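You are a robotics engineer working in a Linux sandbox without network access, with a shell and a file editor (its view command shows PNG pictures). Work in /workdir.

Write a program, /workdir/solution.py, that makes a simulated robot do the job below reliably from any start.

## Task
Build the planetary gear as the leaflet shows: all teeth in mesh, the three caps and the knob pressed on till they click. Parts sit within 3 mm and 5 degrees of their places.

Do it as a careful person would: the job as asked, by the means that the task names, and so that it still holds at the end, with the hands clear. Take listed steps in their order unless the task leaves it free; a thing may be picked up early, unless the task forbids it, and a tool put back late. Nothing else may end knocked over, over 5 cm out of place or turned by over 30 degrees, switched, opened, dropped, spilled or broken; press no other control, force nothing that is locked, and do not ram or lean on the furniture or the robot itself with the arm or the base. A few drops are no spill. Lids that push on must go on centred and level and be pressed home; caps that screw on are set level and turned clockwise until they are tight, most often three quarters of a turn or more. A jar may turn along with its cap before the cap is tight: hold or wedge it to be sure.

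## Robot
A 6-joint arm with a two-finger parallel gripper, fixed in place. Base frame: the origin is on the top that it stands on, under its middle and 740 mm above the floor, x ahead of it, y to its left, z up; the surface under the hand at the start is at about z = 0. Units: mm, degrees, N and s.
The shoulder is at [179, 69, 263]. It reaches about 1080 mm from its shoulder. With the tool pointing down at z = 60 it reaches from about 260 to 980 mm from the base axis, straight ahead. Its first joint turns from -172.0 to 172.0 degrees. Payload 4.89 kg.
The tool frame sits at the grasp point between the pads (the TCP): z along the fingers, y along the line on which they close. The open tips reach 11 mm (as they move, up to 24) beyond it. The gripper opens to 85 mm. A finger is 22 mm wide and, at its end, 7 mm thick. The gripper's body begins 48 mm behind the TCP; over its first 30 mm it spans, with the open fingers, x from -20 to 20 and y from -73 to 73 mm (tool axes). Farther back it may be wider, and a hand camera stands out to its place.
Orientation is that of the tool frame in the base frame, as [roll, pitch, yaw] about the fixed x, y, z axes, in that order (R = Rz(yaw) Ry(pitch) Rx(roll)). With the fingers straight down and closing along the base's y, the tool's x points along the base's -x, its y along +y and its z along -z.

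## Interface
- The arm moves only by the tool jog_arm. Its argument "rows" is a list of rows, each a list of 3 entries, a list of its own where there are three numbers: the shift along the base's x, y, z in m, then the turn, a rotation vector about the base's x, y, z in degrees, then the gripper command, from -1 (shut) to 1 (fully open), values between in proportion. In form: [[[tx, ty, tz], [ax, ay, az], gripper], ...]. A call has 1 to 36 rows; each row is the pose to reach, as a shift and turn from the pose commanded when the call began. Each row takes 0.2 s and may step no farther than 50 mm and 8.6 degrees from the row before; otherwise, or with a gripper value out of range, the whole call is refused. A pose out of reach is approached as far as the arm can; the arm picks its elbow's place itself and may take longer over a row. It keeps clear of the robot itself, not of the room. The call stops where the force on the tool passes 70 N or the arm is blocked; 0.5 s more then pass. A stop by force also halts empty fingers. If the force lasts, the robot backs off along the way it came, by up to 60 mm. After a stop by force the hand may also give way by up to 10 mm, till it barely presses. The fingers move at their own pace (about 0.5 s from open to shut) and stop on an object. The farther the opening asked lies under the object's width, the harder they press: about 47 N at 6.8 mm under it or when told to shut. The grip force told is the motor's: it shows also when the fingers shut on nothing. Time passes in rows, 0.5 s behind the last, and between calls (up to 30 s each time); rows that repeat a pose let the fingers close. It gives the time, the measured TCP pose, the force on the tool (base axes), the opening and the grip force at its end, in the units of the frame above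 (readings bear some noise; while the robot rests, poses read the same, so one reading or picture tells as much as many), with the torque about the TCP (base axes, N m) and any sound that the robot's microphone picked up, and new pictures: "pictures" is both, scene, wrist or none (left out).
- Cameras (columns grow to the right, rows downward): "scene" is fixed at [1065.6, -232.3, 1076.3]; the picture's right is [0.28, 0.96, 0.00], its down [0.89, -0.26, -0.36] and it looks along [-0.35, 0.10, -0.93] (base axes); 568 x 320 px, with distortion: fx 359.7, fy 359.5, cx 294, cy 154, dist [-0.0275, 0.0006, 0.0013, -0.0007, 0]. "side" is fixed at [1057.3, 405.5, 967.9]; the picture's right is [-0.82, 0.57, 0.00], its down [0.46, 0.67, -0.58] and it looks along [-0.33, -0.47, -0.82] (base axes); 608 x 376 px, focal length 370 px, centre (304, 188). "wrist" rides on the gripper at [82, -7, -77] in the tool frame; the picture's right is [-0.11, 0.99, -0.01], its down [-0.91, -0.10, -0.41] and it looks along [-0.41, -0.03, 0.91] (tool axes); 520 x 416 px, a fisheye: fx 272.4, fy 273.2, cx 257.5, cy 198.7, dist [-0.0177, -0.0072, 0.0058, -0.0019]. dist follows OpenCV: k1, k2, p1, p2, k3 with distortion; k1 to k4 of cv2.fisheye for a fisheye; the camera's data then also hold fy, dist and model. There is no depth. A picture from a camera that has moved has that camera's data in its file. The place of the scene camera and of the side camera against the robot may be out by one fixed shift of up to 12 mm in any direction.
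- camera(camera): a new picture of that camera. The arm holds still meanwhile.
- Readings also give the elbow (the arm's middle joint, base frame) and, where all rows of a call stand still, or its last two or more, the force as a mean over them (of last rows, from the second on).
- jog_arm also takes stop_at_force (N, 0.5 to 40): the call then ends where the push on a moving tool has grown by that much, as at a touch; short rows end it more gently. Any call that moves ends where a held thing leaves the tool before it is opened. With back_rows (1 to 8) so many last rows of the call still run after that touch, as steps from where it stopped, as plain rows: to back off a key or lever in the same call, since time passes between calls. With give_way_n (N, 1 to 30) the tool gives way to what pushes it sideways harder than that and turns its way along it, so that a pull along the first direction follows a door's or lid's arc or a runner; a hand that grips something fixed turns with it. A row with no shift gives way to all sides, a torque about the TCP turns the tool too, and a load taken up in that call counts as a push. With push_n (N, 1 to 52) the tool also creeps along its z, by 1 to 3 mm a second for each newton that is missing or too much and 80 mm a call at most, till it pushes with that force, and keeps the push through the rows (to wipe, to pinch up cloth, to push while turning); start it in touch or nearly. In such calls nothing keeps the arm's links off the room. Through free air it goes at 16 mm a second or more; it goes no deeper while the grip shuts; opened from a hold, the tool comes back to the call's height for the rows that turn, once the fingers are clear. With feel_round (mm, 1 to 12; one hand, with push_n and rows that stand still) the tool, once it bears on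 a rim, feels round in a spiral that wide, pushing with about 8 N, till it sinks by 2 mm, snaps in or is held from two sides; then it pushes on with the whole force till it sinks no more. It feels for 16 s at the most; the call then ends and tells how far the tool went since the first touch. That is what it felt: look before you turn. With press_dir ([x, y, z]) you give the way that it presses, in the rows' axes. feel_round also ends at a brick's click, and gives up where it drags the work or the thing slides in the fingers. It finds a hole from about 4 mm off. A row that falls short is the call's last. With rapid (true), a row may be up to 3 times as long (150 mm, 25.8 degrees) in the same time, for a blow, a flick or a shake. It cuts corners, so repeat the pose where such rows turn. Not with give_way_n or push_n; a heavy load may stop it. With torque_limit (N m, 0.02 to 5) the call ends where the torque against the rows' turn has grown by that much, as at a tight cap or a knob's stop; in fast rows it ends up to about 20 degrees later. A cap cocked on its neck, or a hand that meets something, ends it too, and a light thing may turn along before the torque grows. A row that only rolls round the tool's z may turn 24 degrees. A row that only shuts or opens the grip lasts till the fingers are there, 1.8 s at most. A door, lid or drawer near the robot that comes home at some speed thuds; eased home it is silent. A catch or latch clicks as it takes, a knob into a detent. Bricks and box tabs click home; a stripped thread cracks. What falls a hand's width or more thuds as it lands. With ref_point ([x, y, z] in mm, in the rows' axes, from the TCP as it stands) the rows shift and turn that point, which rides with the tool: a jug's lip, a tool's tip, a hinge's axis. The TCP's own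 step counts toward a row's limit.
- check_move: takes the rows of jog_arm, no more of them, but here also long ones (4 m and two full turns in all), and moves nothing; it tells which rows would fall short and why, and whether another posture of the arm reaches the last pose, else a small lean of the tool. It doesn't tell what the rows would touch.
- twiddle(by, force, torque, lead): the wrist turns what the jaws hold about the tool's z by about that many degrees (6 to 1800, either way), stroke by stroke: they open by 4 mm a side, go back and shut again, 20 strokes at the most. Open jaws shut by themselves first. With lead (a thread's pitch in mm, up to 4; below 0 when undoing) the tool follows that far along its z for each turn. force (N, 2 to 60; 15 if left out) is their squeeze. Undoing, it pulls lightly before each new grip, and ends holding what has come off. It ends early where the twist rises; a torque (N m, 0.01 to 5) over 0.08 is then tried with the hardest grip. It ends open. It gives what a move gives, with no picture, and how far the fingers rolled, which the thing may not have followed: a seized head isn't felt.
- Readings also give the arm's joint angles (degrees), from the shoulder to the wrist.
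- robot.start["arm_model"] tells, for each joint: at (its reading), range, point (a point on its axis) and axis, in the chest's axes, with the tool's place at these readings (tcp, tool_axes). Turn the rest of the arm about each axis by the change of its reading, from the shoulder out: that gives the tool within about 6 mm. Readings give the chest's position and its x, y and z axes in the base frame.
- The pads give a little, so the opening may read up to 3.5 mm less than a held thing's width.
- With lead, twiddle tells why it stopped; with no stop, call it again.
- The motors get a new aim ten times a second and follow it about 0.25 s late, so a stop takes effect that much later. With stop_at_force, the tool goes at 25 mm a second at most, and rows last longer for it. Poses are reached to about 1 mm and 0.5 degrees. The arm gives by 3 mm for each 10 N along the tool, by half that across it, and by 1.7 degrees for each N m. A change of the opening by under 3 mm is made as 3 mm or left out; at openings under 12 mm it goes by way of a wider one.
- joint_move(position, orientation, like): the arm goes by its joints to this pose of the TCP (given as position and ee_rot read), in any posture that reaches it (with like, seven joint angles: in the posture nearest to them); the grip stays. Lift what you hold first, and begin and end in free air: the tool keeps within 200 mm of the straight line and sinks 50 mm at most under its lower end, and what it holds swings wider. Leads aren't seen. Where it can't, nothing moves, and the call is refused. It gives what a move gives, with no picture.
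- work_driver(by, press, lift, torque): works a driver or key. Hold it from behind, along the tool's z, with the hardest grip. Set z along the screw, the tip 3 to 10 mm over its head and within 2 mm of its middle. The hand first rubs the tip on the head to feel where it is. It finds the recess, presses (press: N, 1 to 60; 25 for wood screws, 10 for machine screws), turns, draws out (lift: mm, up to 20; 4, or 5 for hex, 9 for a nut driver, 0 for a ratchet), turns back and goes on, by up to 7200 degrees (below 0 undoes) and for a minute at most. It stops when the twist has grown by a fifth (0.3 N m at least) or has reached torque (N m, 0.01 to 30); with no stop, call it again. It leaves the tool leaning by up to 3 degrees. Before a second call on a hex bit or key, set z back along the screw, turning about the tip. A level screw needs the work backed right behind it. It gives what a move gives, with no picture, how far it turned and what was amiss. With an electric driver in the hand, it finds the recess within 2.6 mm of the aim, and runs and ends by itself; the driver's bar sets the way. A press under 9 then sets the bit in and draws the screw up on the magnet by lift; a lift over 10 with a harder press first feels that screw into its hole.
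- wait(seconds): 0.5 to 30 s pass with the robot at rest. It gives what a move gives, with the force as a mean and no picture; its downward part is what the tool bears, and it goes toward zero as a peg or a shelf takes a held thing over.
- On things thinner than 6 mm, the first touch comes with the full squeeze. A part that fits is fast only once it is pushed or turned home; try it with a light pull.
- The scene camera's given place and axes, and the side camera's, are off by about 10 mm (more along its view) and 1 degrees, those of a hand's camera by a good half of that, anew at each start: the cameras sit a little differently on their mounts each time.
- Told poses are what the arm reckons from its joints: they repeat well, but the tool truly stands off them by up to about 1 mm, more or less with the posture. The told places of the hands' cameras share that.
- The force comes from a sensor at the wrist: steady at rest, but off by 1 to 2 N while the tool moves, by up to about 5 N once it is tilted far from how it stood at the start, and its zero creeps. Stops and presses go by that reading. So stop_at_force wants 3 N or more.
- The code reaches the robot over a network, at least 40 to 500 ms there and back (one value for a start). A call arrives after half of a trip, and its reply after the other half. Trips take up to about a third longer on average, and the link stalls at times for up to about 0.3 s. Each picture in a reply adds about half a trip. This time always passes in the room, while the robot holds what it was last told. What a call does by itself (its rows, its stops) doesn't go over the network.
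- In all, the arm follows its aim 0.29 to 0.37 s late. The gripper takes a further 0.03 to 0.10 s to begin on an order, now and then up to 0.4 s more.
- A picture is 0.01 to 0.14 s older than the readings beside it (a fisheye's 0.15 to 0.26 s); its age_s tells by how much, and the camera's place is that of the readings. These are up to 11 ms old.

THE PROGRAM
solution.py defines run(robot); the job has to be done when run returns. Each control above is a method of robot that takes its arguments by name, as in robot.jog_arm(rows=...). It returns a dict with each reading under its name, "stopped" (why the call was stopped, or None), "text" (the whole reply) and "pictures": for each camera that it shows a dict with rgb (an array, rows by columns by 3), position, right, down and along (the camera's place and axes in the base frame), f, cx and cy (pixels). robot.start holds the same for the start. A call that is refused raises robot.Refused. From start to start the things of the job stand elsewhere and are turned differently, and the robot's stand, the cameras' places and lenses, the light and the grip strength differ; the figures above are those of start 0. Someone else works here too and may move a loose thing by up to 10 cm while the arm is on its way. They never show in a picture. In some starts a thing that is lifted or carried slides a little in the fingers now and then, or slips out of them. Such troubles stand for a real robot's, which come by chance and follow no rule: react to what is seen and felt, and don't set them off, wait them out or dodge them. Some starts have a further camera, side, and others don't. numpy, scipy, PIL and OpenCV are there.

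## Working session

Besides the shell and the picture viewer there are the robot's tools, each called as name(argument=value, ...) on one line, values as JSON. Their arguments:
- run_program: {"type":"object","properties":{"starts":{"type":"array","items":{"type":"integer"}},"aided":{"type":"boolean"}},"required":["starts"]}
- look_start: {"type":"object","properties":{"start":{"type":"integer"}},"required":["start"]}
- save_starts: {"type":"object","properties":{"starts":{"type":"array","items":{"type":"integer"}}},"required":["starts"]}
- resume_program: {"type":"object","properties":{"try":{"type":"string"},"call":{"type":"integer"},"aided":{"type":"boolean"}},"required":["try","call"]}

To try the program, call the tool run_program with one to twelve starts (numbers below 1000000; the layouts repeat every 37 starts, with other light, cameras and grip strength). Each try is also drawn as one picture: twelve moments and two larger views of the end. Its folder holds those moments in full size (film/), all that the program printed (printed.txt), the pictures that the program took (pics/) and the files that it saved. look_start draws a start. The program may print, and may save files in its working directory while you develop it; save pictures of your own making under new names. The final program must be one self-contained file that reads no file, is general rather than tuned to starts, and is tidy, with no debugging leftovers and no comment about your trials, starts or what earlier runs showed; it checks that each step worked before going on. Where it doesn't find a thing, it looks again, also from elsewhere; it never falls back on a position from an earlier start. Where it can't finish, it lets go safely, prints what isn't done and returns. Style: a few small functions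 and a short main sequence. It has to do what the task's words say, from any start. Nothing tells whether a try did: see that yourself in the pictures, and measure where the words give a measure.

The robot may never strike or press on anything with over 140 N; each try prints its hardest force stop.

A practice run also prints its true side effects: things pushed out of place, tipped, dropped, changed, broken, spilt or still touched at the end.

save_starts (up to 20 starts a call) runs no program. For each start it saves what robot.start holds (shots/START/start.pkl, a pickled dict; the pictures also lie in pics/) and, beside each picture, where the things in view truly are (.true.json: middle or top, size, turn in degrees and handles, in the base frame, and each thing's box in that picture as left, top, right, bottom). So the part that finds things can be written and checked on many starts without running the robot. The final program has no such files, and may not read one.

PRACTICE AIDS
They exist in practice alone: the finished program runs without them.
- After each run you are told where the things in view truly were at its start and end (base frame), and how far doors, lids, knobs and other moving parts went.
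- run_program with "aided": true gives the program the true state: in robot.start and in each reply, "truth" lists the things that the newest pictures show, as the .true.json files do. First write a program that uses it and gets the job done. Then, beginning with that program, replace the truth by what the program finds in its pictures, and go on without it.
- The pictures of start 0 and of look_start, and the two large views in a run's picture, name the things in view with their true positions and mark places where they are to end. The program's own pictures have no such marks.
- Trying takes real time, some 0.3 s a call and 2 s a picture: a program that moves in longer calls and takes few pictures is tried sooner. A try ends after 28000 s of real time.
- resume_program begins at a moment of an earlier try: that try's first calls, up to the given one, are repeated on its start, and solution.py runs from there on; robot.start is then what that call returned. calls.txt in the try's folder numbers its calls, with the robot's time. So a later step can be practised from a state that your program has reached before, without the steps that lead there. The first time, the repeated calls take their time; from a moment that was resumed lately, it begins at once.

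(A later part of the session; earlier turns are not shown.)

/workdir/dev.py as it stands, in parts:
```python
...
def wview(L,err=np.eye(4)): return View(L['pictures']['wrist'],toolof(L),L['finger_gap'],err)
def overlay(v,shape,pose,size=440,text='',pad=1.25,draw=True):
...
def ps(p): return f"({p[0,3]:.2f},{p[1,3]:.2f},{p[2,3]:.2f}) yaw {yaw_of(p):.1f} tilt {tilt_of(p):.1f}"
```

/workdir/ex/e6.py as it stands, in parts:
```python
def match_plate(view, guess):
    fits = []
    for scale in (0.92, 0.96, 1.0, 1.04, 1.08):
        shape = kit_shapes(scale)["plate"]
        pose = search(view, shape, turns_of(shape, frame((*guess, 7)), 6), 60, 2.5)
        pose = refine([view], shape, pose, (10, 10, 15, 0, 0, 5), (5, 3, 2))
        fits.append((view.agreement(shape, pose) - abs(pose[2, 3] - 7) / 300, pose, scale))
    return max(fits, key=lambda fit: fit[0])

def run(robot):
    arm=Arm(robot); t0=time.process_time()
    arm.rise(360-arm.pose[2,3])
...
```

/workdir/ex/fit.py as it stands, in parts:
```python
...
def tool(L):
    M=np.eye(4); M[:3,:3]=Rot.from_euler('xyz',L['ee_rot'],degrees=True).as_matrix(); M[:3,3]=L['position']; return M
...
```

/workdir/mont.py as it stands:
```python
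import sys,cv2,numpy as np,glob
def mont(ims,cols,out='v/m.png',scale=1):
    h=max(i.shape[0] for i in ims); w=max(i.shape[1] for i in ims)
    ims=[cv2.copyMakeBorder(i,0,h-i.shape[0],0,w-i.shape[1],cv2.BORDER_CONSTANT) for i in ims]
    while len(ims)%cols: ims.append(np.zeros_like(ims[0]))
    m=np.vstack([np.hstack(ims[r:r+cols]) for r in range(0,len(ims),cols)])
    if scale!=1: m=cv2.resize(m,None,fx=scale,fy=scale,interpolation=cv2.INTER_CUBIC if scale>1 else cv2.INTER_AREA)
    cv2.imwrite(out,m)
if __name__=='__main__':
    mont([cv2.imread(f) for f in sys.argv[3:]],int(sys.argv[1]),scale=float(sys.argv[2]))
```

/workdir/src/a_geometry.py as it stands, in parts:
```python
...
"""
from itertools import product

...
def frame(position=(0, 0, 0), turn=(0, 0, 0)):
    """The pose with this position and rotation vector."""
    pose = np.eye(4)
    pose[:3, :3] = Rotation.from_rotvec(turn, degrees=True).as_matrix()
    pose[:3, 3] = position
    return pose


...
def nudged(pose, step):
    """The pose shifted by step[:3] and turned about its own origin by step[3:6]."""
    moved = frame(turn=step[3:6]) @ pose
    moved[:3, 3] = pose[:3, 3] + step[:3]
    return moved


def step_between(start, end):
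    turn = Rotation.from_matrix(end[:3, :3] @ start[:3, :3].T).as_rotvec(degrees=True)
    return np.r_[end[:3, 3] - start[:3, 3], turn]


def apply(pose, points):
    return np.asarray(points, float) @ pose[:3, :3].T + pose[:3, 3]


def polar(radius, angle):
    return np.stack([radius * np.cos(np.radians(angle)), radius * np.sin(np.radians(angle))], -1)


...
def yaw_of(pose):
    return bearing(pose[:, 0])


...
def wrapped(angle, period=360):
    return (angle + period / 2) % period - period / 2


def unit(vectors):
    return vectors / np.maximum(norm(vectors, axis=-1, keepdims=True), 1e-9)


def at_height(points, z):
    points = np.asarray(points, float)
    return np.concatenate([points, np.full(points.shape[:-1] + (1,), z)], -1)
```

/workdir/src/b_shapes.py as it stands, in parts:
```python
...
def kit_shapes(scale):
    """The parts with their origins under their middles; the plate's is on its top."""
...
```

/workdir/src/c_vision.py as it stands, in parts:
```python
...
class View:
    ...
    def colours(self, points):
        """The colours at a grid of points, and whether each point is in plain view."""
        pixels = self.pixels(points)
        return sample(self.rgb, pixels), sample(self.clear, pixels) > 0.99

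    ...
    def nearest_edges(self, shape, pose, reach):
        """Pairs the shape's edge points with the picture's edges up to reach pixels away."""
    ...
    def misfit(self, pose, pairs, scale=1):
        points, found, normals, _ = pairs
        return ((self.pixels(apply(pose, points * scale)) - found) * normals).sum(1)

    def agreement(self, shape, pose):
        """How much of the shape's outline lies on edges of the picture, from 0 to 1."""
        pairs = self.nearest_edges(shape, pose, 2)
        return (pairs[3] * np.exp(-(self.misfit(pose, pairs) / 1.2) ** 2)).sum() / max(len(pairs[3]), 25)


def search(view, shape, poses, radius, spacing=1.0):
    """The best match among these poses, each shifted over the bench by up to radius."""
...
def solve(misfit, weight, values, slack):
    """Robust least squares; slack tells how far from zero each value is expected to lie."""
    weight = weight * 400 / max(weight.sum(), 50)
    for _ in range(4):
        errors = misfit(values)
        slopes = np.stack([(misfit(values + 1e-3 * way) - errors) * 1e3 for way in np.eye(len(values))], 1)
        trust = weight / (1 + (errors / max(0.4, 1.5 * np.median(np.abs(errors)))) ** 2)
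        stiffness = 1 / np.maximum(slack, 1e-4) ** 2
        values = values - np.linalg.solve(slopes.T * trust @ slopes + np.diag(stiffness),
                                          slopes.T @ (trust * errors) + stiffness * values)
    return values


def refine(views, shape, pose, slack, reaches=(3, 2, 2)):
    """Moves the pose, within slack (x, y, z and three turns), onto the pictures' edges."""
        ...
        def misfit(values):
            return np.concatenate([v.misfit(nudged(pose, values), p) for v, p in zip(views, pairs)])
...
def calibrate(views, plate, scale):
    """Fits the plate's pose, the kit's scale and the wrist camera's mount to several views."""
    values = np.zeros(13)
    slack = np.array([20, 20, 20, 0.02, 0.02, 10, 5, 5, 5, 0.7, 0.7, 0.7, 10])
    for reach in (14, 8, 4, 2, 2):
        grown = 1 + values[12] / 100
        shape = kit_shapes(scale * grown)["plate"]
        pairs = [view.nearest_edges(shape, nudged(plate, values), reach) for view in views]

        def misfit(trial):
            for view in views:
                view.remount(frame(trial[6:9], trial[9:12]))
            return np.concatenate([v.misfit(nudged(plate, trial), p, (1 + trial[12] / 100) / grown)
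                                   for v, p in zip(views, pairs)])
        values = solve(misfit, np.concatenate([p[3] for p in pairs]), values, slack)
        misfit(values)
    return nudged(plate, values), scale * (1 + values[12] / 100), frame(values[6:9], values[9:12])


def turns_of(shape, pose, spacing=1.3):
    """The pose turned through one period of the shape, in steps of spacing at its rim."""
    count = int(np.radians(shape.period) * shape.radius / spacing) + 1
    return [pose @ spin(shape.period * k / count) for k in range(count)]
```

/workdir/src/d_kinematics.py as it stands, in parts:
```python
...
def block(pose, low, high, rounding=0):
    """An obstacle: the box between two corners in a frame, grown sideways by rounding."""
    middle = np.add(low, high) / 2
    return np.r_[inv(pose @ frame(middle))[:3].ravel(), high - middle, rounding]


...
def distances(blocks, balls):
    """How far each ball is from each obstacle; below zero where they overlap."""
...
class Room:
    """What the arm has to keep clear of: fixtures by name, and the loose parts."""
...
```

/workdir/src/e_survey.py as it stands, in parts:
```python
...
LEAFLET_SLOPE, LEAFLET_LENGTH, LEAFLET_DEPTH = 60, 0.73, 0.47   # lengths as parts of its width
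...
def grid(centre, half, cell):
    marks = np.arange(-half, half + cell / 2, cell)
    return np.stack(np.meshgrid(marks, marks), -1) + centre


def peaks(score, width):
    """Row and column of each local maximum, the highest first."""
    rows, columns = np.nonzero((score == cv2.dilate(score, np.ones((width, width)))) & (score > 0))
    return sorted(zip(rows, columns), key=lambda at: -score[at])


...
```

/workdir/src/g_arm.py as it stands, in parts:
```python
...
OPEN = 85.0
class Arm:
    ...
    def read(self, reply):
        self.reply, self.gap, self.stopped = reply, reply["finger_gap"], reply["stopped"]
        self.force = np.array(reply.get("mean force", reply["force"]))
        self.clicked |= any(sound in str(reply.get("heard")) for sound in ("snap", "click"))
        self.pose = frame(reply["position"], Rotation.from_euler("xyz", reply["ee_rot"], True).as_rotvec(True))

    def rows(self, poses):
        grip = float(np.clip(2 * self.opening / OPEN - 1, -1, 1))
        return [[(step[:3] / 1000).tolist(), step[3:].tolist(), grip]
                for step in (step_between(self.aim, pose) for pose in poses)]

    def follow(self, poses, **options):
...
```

```bash
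cd /workdir && python3 - <<'E'
s=open('src/c_vision.py').read()
s=s.replace('''    for reach in (14, 8, 4, 2, 2):
        grown = 1 + values[12] / 100
        shape = kit_shapes(scale * grown)["plate"]
        pairs = [view.nearest_edges(shape, nudged(plate, values), reach) for view in views]
''','''    shape = kit_shapes(scale)["plate"]
    seen = [refine([view], shape, search(view, shape, [plate], 30, 1.5), (9, 9, 9, 1, 1, 2), (9, 6, 4, 2))
            for view in views]
    for reach in (3, 4, 2, 2):
        grown = 1 + values[12] / 100
        shape = kit_shapes(scale * grown)["plate"]
        pairs = [view.nearest_edges(shape, pose, reach) for view, pose in zip(views, seen)]
''').replace('''        misfit(values)
    return nudged(plate, values), scale''','''        misfit(values)
        seen = [nudged(plate, values)] * len(views)
    return seen[0], scale''')
open('src/c_vision.py','w').write(s)
s=open('src/g_arm.py').read()
s=s.replace('''        grip = float(np.clip(2 * self.opening / OPEN - 1, -1, 1))
        return [[(step[:3] / 1000).tolist(), step[3:].tolist(), grip]
                for step in (step_between(self.aim, pose) for pose in poses)]
''','''        rows, last = [], np.zeros(3)
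        for pose in poses:
            shift, turn = np.split(step_between(self.aim, pose), 2)
            last = min((turn, turn - 360 * unit(turn)), key=lambda way: norm(way - last))
            rows.append([(shift / 1000).tolist(), last.tolist(), float(2 * self.opening / OPEN - 1)])
        return rows
''')
open('src/g_arm.py','w').write(s)
E
cat >> dev.py <<'E'
KN={'ring gear':'ring','planet gear':'planet','sun gear':'sun','planet carrier':'carrier','axle cap':'cap','drive knob':'knob','gear leaflet':'leaflet'}
def truths(L):
    out=[]
    for t in L.get('truth',[]):
        if t['name'] not in KN: continue
        k=KN[t['name']]; c=np.array(t['centre'],float)
        if k=='carrier': c[:2]+=polar(10.1*t['size'][0]/88.1,t['yaw']-90)
        out.append((k,c,t))
    return out
E
cat > t8.py <<'E'
from dev import *
ims=[]
for f in sorted(glob.glob('runs/0*/survey.pkl')):
    S=pickle.load(open(f,'rb')); V=[wview(L) for L in S['shots']]
    t=time.time(); plate,scale,err=calibrate(V[-8:-2],nudged(S['plate'],np.array([6,-5,4,0,0,.7])),S['scale']+.02); K=kit_shapes(scale)
    lf=[t for L in S['shots'] for k,c,t in truths(L) if k=='leaflet'][0]; W=lf['size'][0]; ft=np.array(lf['centre'][:2])-polar(lf['size'][1]/2,lf['yaw']+90)
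    print(f[5:16],ps(plate),round(scale,4),step_between(frame(),err),np.array([c.agreement(K['plate'],plate) for c in V[-8:-2]]),'leaf',apply(inv(S['foot']),[*ft,0])[:2],round(S['W']-W),round(wrapped(yaw_of(S['foot'])-lf['yaw']-90),1),round(plate[2,3]-12*scale-lf['foot_top_z'][0],1))
    S.update(plate=plate,scale=scale,err=err); pickle.dump(S,open(f,'wb'))
    ims+=[S['shots'][i]['pictures']['wrist']['rgb'][...,::-1] for i in (-8,-2,-1)]
mont(ims[:30],6,scale=.6)
R=[]
P=pickle.load(open('ex/plates.pkl','rb'))
E
python3 t8.py
```

```text
008_start1/ (746.90,186.51,4.18) yaw 175.5 tilt 0.0 0.9941 [-2.74 -1.14  3.62 -0.2  -0.33 -0.39] [0.59 0.65 0.65 0.62 0.64 0.63] leaf [-10.42  -9.7 ] -9 0.1 -0.8
008_start6/ (214.97,581.68,6.56) yaw 5.2 tilt 0.0 1.0696 [ 8.09  2.63 -0.56 -0.04 -0.15 -0.25] [0.69 0.74 0.74 0.62 0.73 0.67] leaf [-9.37  4.61] -8 -0.9 -0.3
010_start13 (703.76,259.37,1.94) yaw 173.4 tilt 0.0 0.9483 [ 1.86 -0.05 -3.57  0.48 -1.03  0.44] [0.65 0.71 0.73 0.61 0.73 0.76] leaf [-2.76 11.63] 2 1.6 -1.4
010_start15 (732.00,300.15,7.58) yaw -178.3 tilt 0.0 1.0399 [-1.66  4.78 -2.8  -0.18 -0.09 -0.3 ] [0.72 0.76 0.76 0.62 0.76 0.75] leaf [-17.42 -10.11] 2 -0.5 -0.9
010_start16 (718.77,213.57,7.09) yaw -179.1 tilt 0.0 0.938 [ 1.85 -7.21  4.06 -0.56 -0.22 -0.3 ] [0.66 0.74 0.74 0.58 0.74 0.74] leaf [ 2.16 -3.91] 5 -0.3 -0.2
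010_start17 (219.08,602.98,7.29) yaw 1.8 tilt 0.0 0.9813 [ 5.85  4.39  1.14 -0.15  0.1  -0.45] [0.59 0.65 0.65 0.6  0.64 0.64] leaf [-4.06  1.77] -6 -1.1 -0.5
010_start18 (664.55,288.64,9.67) yaw -179.3 tilt 0.0 0.9828 [ 0.95  7.14 -0.79  0.11  0.16  0.13] [0.54 0.64 0.64 0.55 0.64 0.66] leaf [-1.73  3.72] -6 -0.8 -0.1
010_start2/ (515.41,-224.26,4.51) yaw -96.9 tilt 0.0 0.9459 [-0.36 -3.36 -6.55 -0.17 -0.16  0.13] [0.66 0.73 0.69 0.68 0.73 0.7 ] leaf [7.46 0.56] -10 0.7 -0.8
010_start24 (502.89,-245.06,5.38) yaw -90.1 tilt 0.0 0.9745 [ 0.14  4.71 -1.62 -0.95 -0.86  0.22] [0.72 0.78 0.77 0.7  0.76 0.73] leaf [-9.79  2.84] -13 -1.2 -0.3
010_start7/ (214.44,-590.92,3.92) yaw -134.1 tilt 0.0 0.9656 [-1.42  2.74  5.82  0.42 -0.17 -0.12] [0.65 0.68 0.69 0.57 0.69 0.68] leaf [-2.13  5.43] -6 0.4 -0.7
010_start9/ (747.63,234.30,6.63) yaw 175.0 tilt 0.0 0.9973 [-2.53 -5.14  1.08  0.23 -0.47  0.14] [0.72 0.76 0.75 0.71 0.76 0.76] leaf [0.48 2.48] 6 0.1 -1.3
```

View /workdir/v/m.png

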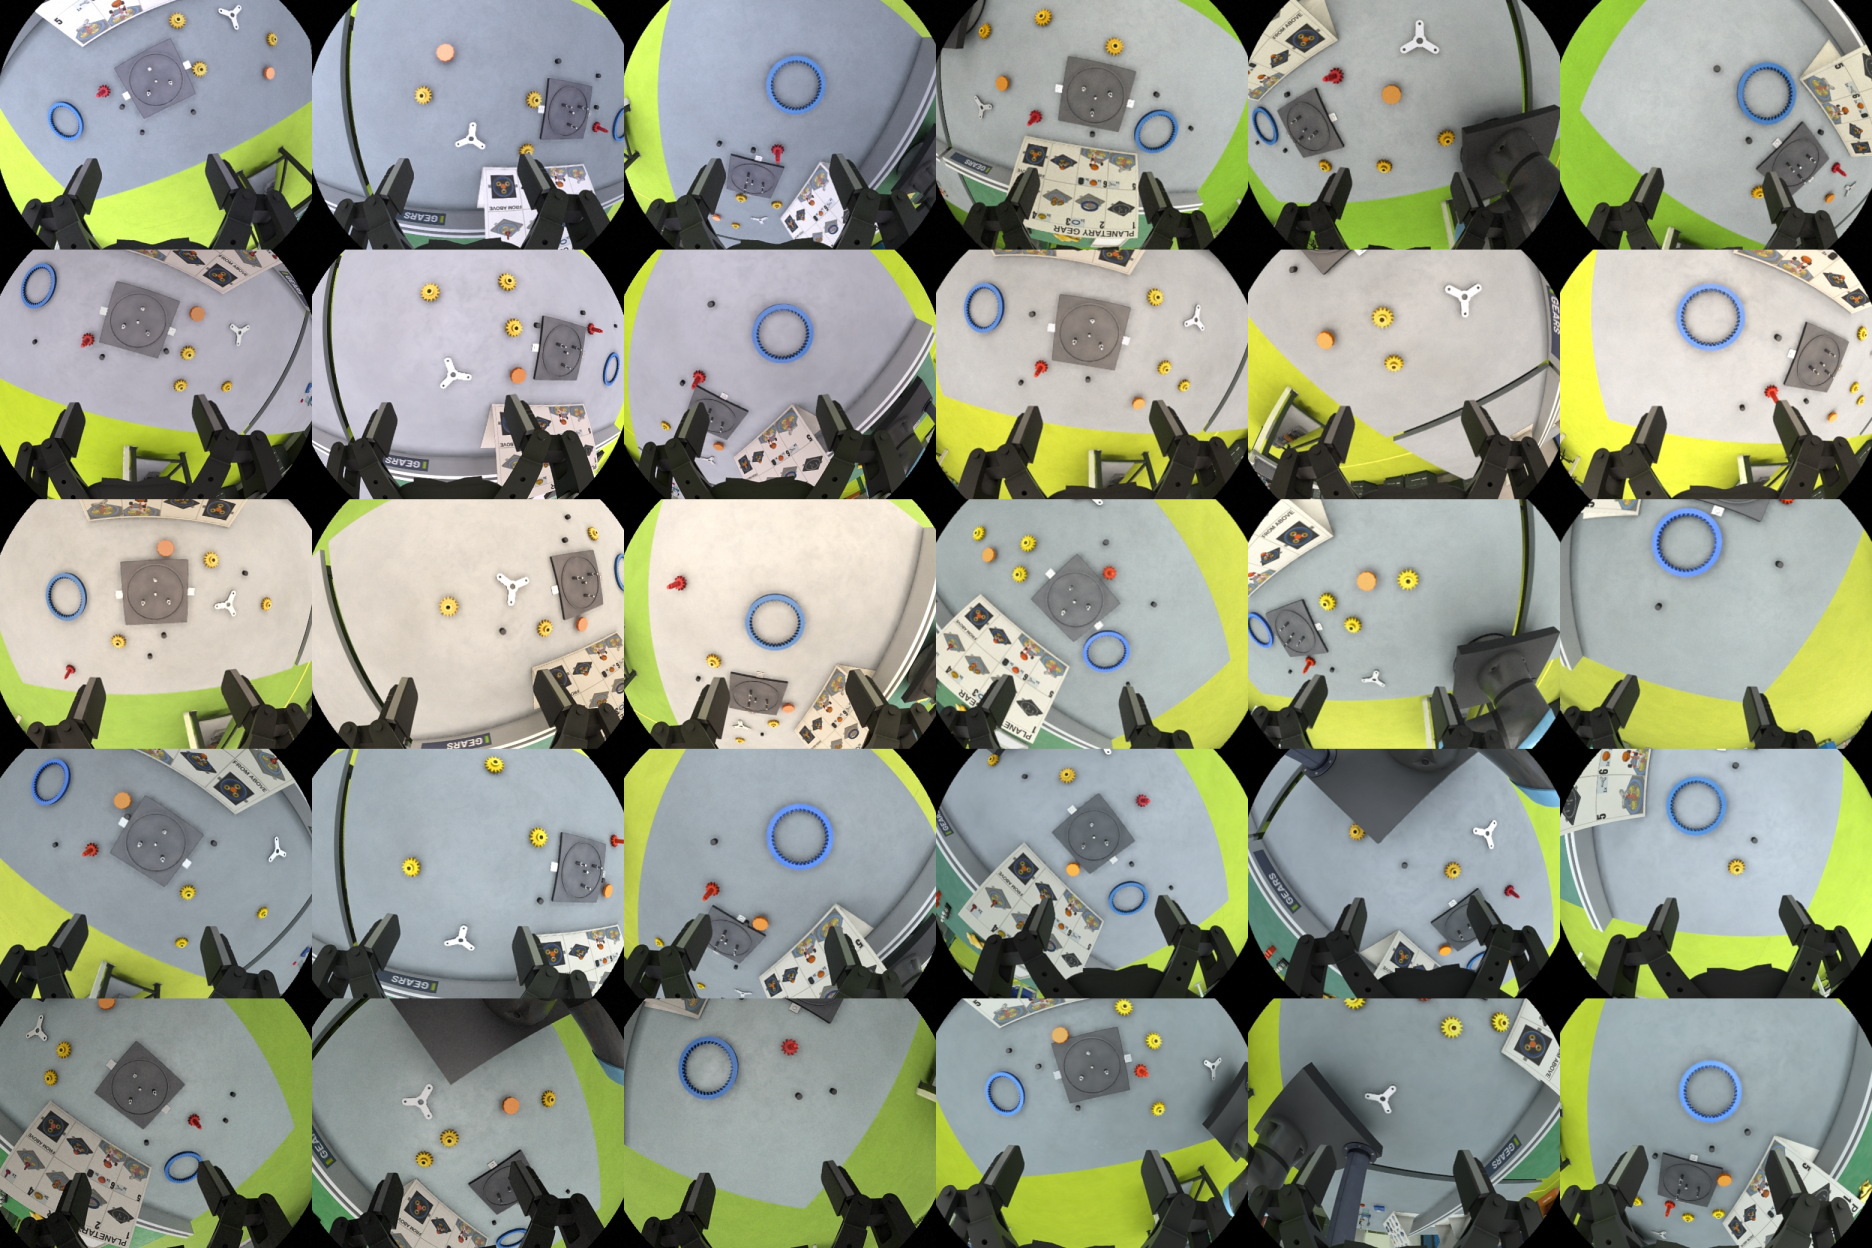

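```bash
cd /workdir && cat > src/f_spot.py <<'E'
# Hue and its spread for the coloured parts.
HUES = {"ring": (217, 30), "planet": (47, 14), "knob": (26, 13), "sun": (0, 18)}
# From above, a part fills the band between the first two radii and leaves the other one free.
FOOTPRINTS = {"ring": (66, 76, 84, 96), "planet": (8, 19, 33, 42), "knob": (0, 19, 30, 40),
              "sun": (0, 14, 30, 40), "carrier": (9, 15, 40, 60), "cap": (0, 6, 17, 24)}
Sighting = namedtuple("Sighting", "kind pose match")


def likeness(rgb, shown):
    """For each kind of part, how much each pixel looks like it against the grey bench."""
    grey = rgb[shown & (rgb.min(2) > 0.68 * rgb.max(2))]
    bench = np.percentile(grey, 65, axis=0) if len(grey) else np.full(3, 160)
    hue, saturation, light = cv2.split(cv2.cvtColor(np.float32((rgb + 6) / (bench + 6)), cv2.COLOR_RGB2HSV))
    vivid = np.clip((saturation - 0.17) / 0.15, 0, 1) * np.clip(light * 10 - 2, 0, 1)
    ambient = cv2.medianBlur(np.uint8(np.clip(light * 150, 1, 255)), 31) / 150
    maps = {kind: vivid * np.exp(-(wrapped(hue - mean) / spread) ** 2) for kind, (mean, spread) in HUES.items()}
    maps["cap"] = (1 - vivid) * np.clip((0.85 - light / ambient) / 0.2, 0, 1)
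    maps["carrier"] = (1 - vivid) * np.clip((light / np.maximum(ambient, 0.85) - 1.01) / 0.05, 0, 1)
    return maps


def band_mean(image, shown, inner, outer):
    distance = norm(grid(0, np.ceil(outer), 1), axis=-1)
    band = np.float32((distance >= inner) & (distance <= outer))
    total, count = (cv2.filter2D(np.float32(layer), -1, band) for layer in (image * shown, shown))
    return total / np.maximum(count, 0.8 * band.sum())


def blots(view, bench_z, scale):
    """Kind, place and strength of each patch that has a part's colour and about its size."""
    cell = 2.5
    ground = grid(view.pose[:2, 3], min(1.5 * view.pose[2, 3], 500), cell)
    rgb, shown = view.colours(at_height(ground, bench_z + 12))
    for kind, image in likeness(rgb, shown).items():
        radii = np.array(FOOTPRINTS[kind]) * scale / cell
        score = band_mean(image, shown, *radii[:2]) - 1.2 * band_mean(image, shown, *radii[2:])
        for at in peaks(score - 0.3, int(radii[2]) * 2 + 1)[:8 if kind in ("cap", "planet") else 3]:
            yield kind, ground[at], score[at]


def fit_upright(view, shape, pose, radius):
    """Finds a part that stands near the pose; gives its pose and how well the edges agree."""
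    pixel = norm(view.pose[:3, 3] - pose[:3, 3]) / view.lens["f"]
    pose = search(view, shape, turns_of(shape, pose, 2 * pixel), radius, 1.5 * pixel)
    pose = refine([view], shape, pose, (5, 5, 0, 0, 0, 5))
    return pose, view.agreement(shape, pose)


E
sed -i 's/^from itertools import product/from collections import namedtuple\nfrom itertools import product/' src/a_geometry.py
cat > t9.py <<'E'
from dev import *
from collections import defaultdict
good=defaultdict(list); bad=defaultdict(list); ext=[]
for f in sorted(glob.glob('runs/0*/survey.pkl')):
    S=pickle.load(open(f,'rb')); K=kit_shapes(S['scale']); bz=S['plate'][2,3]-11.5*S['scale']; foot,W=S['foot'],S['W']
    T={(k,tuple(c.round())):(k,c) for L in S['shots'] for k,c,t in truths(L) if k!='leaflet'}; T=list(T.values())
    ext+=[foot[:3,:3].T@(c-S['plate'][:3,3]) for k,c in T]
    F=Room().fixtures; del F['bench']
    F['leaflet']=block(foot@frame(turn=(0,-LEAFLET_SLOPE,0)),(0,-W/2-15,-60),(LEAFLET_LENGTH*W+15,W/2+15,12))
    F['rail']=block(foot,(0.47*W-10,-2000,-50),(2000,2000,80)); F['plate']=block(S['plate'],(-97,-97,-20),(97,97,8))
    found=set(); t=time.time()
    for i in (-8,-2,-1):
        v=wview(S['shots'][i],S['err'])
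        for k,xy,sc in blots(v,bz,S['scale']):
            ray=np.linspace((*xy,bz+12,0),(*v.pose[:3,3],0),40)
            if distances(list(F.values()),ray).min()<0: continue
            P,ag=fit_upright(v,K[k],frame((*xy,bz)),12)
            j=np.argmin([norm(c[:2]-P[:2,3]) for _,c in T]); d=norm(T[j][1][:2]-P[:2,3])
            if T[j][0]==k and d<6: good[k].append((sc,ag,d)); found.add(j)
            else: bad[k].append((round(float(sc),2),round(float(ag),2),T[j][0][:3],int(d),f[14:16],i))
    print(f[5:16],len(T),'missing',[T[j] for j in range(len(T)) if j not in found],round(time.time()-t,1))
for k in good: print(k,len(good[k]),np.percentile(good[k],[0,10,50,100],axis=0).T.round(2).tolist(),'\n   bad',len(bad[k]),sorted(bad[k],key=lambda b:-b[0]*b[1])[:7])
E
python3 t9.py
```

```text
008_start1/ 10 missing [] 1.7
008_start6/ 10 missing [('cap', array([213., 963.,   3.]))] 2.1
010_start13 10 missing [] 1.5
010_start15 10 missing [] 1.9
010_start16 10 missing [] 1.6
010_start17 10 missing [] 1.8
010_start18 10 missing [('cap', array([646., 187.,   6.]))] 1.7
010_start2/ 10 missing [] 1.4
010_start24 10 missing [] 1.7
010_start7/ 10 missing [] 1.7
010_start9/ 10 missing [] 1.5
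ring 22 [[0.92, 0.97, 0.99, 1.0], [0.33, 0.34, 0.37, 0.43], [0.18, 0.22, 1.33, 3.56]] 
   bad 0 []
planet 67 [[0.3, 0.86, 0.95, 0.99], [0.13, 0.22, 0.25, 0.32], [0.18, 0.49, 1.48, 5.81]] 
   bad 8 [(0.55, 0.15, 'pla', 12, '7/', -1), (0.56, 0.1, 'kno', 8, '15', -8), (0.53, 0.1, 'kno', 3, '15', -2), (0.3, 0.14, 'pla', 13, '7/', -1), (0.36, 0.08, 'kno', 10, '17', -2), (0.45, 0.06, 'kno', 4, '2/', -8), (0.31, 0.08, 'pla', 421, '18', -2)]
knob 23 [[0.57, 0.69, 0.93, 1.0], [0.45, 0.46, 0.52, 0.6], [0.08, 0.64, 1.59, 3.99]] 
   bad 0 []
sun 26 [[0.65, 0.73, 0.89, 0.99], [0.14, 0.24, 0.27, 0.32], [0.81, 0.93, 1.5, 5.77]] 
   bad 4 [(0.5, 0.08, 'sun', 37, '13', -2), (0.48, 0.05, 'sun', 45, '2/', -2), (0.33, 0.07, 'kno', 20, '9/', -2), (0.46, 0.05, 'sun', 75, '17', -2)]
cap 186 [[0.8, 1.0, 1.0, 1.0], [0.49, 0.56, 0.61, 0.68], [0.2, 0.5, 1.51, 5.74]] 
   bad 12 [(0.99, 0.57, 'cap', 6, '1/', -2), (0.87, 0.57, 'cap', 6, '9/', -1), (0.89, 0.49, 'car', 0, '6/', -2), (0.86, 0.28, 'car', 365, '24', -2), (0.89, 0.26, 'sun', 86, '6/', -2), (0.93, 0.24, 'pla', 62, '2/', -2), (0.86, 0.21, 'pla', 86, '17', -2)]
carrier 19 [[0.77, 0.83, 0.87, 0.91], [0.53, 0.55, 0.58, 0.72], [0.43, 0.7, 1.73, 4.31]] 
   bad 21 [(0.84, 0.18, 'rin', 94, '17', -2), (0.85, 0.14, 'cap', 244, '7/', -1), (0.7, 0.16, 'cap', 35, '1/', -1), (0.85, 0.13, 'rin', 275, '6/', -1), (0.8, 0.13, 'cap', 23, '18', -8), (0.85, 0.12, 'pla', 432, '2/', -2), (0.84, 0.12, 'pla', 208, '24', -2)]
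```

```bash
cd /workdir && cat > t10.py <<'E'
from dev import *
S=pickle.load(open('runs/006_start33/shots.pkl','rb')); err=frame((-1.34,3.0,-0.9),(.42,0,-.07)); K=kit_shapes(1.058); ims=[]
for i,(n,L) in enumerate(S):
    k=n.split()[-1]
    if k in('knob','cap') and i>=35 and (i<38 or i>44):
        v=wview(L,err); c,t=min([(c,t) for kk,c,t in truths(L) if kk==k],key=lambda e:norm(e[0]-v.tool[:3,3]))
        P=refine([v],K[k],frame((*c[:2],t['foot_top_z'][0])),(3,3,0,0,0,0)); ims+=[overlay(v,K[k],P,330,n,draw=False),overlay(v,K[k],P,330)]
mont(ims[:12],6,scale=.9)
E
python3 t10.py
```

```text
(no output)
```

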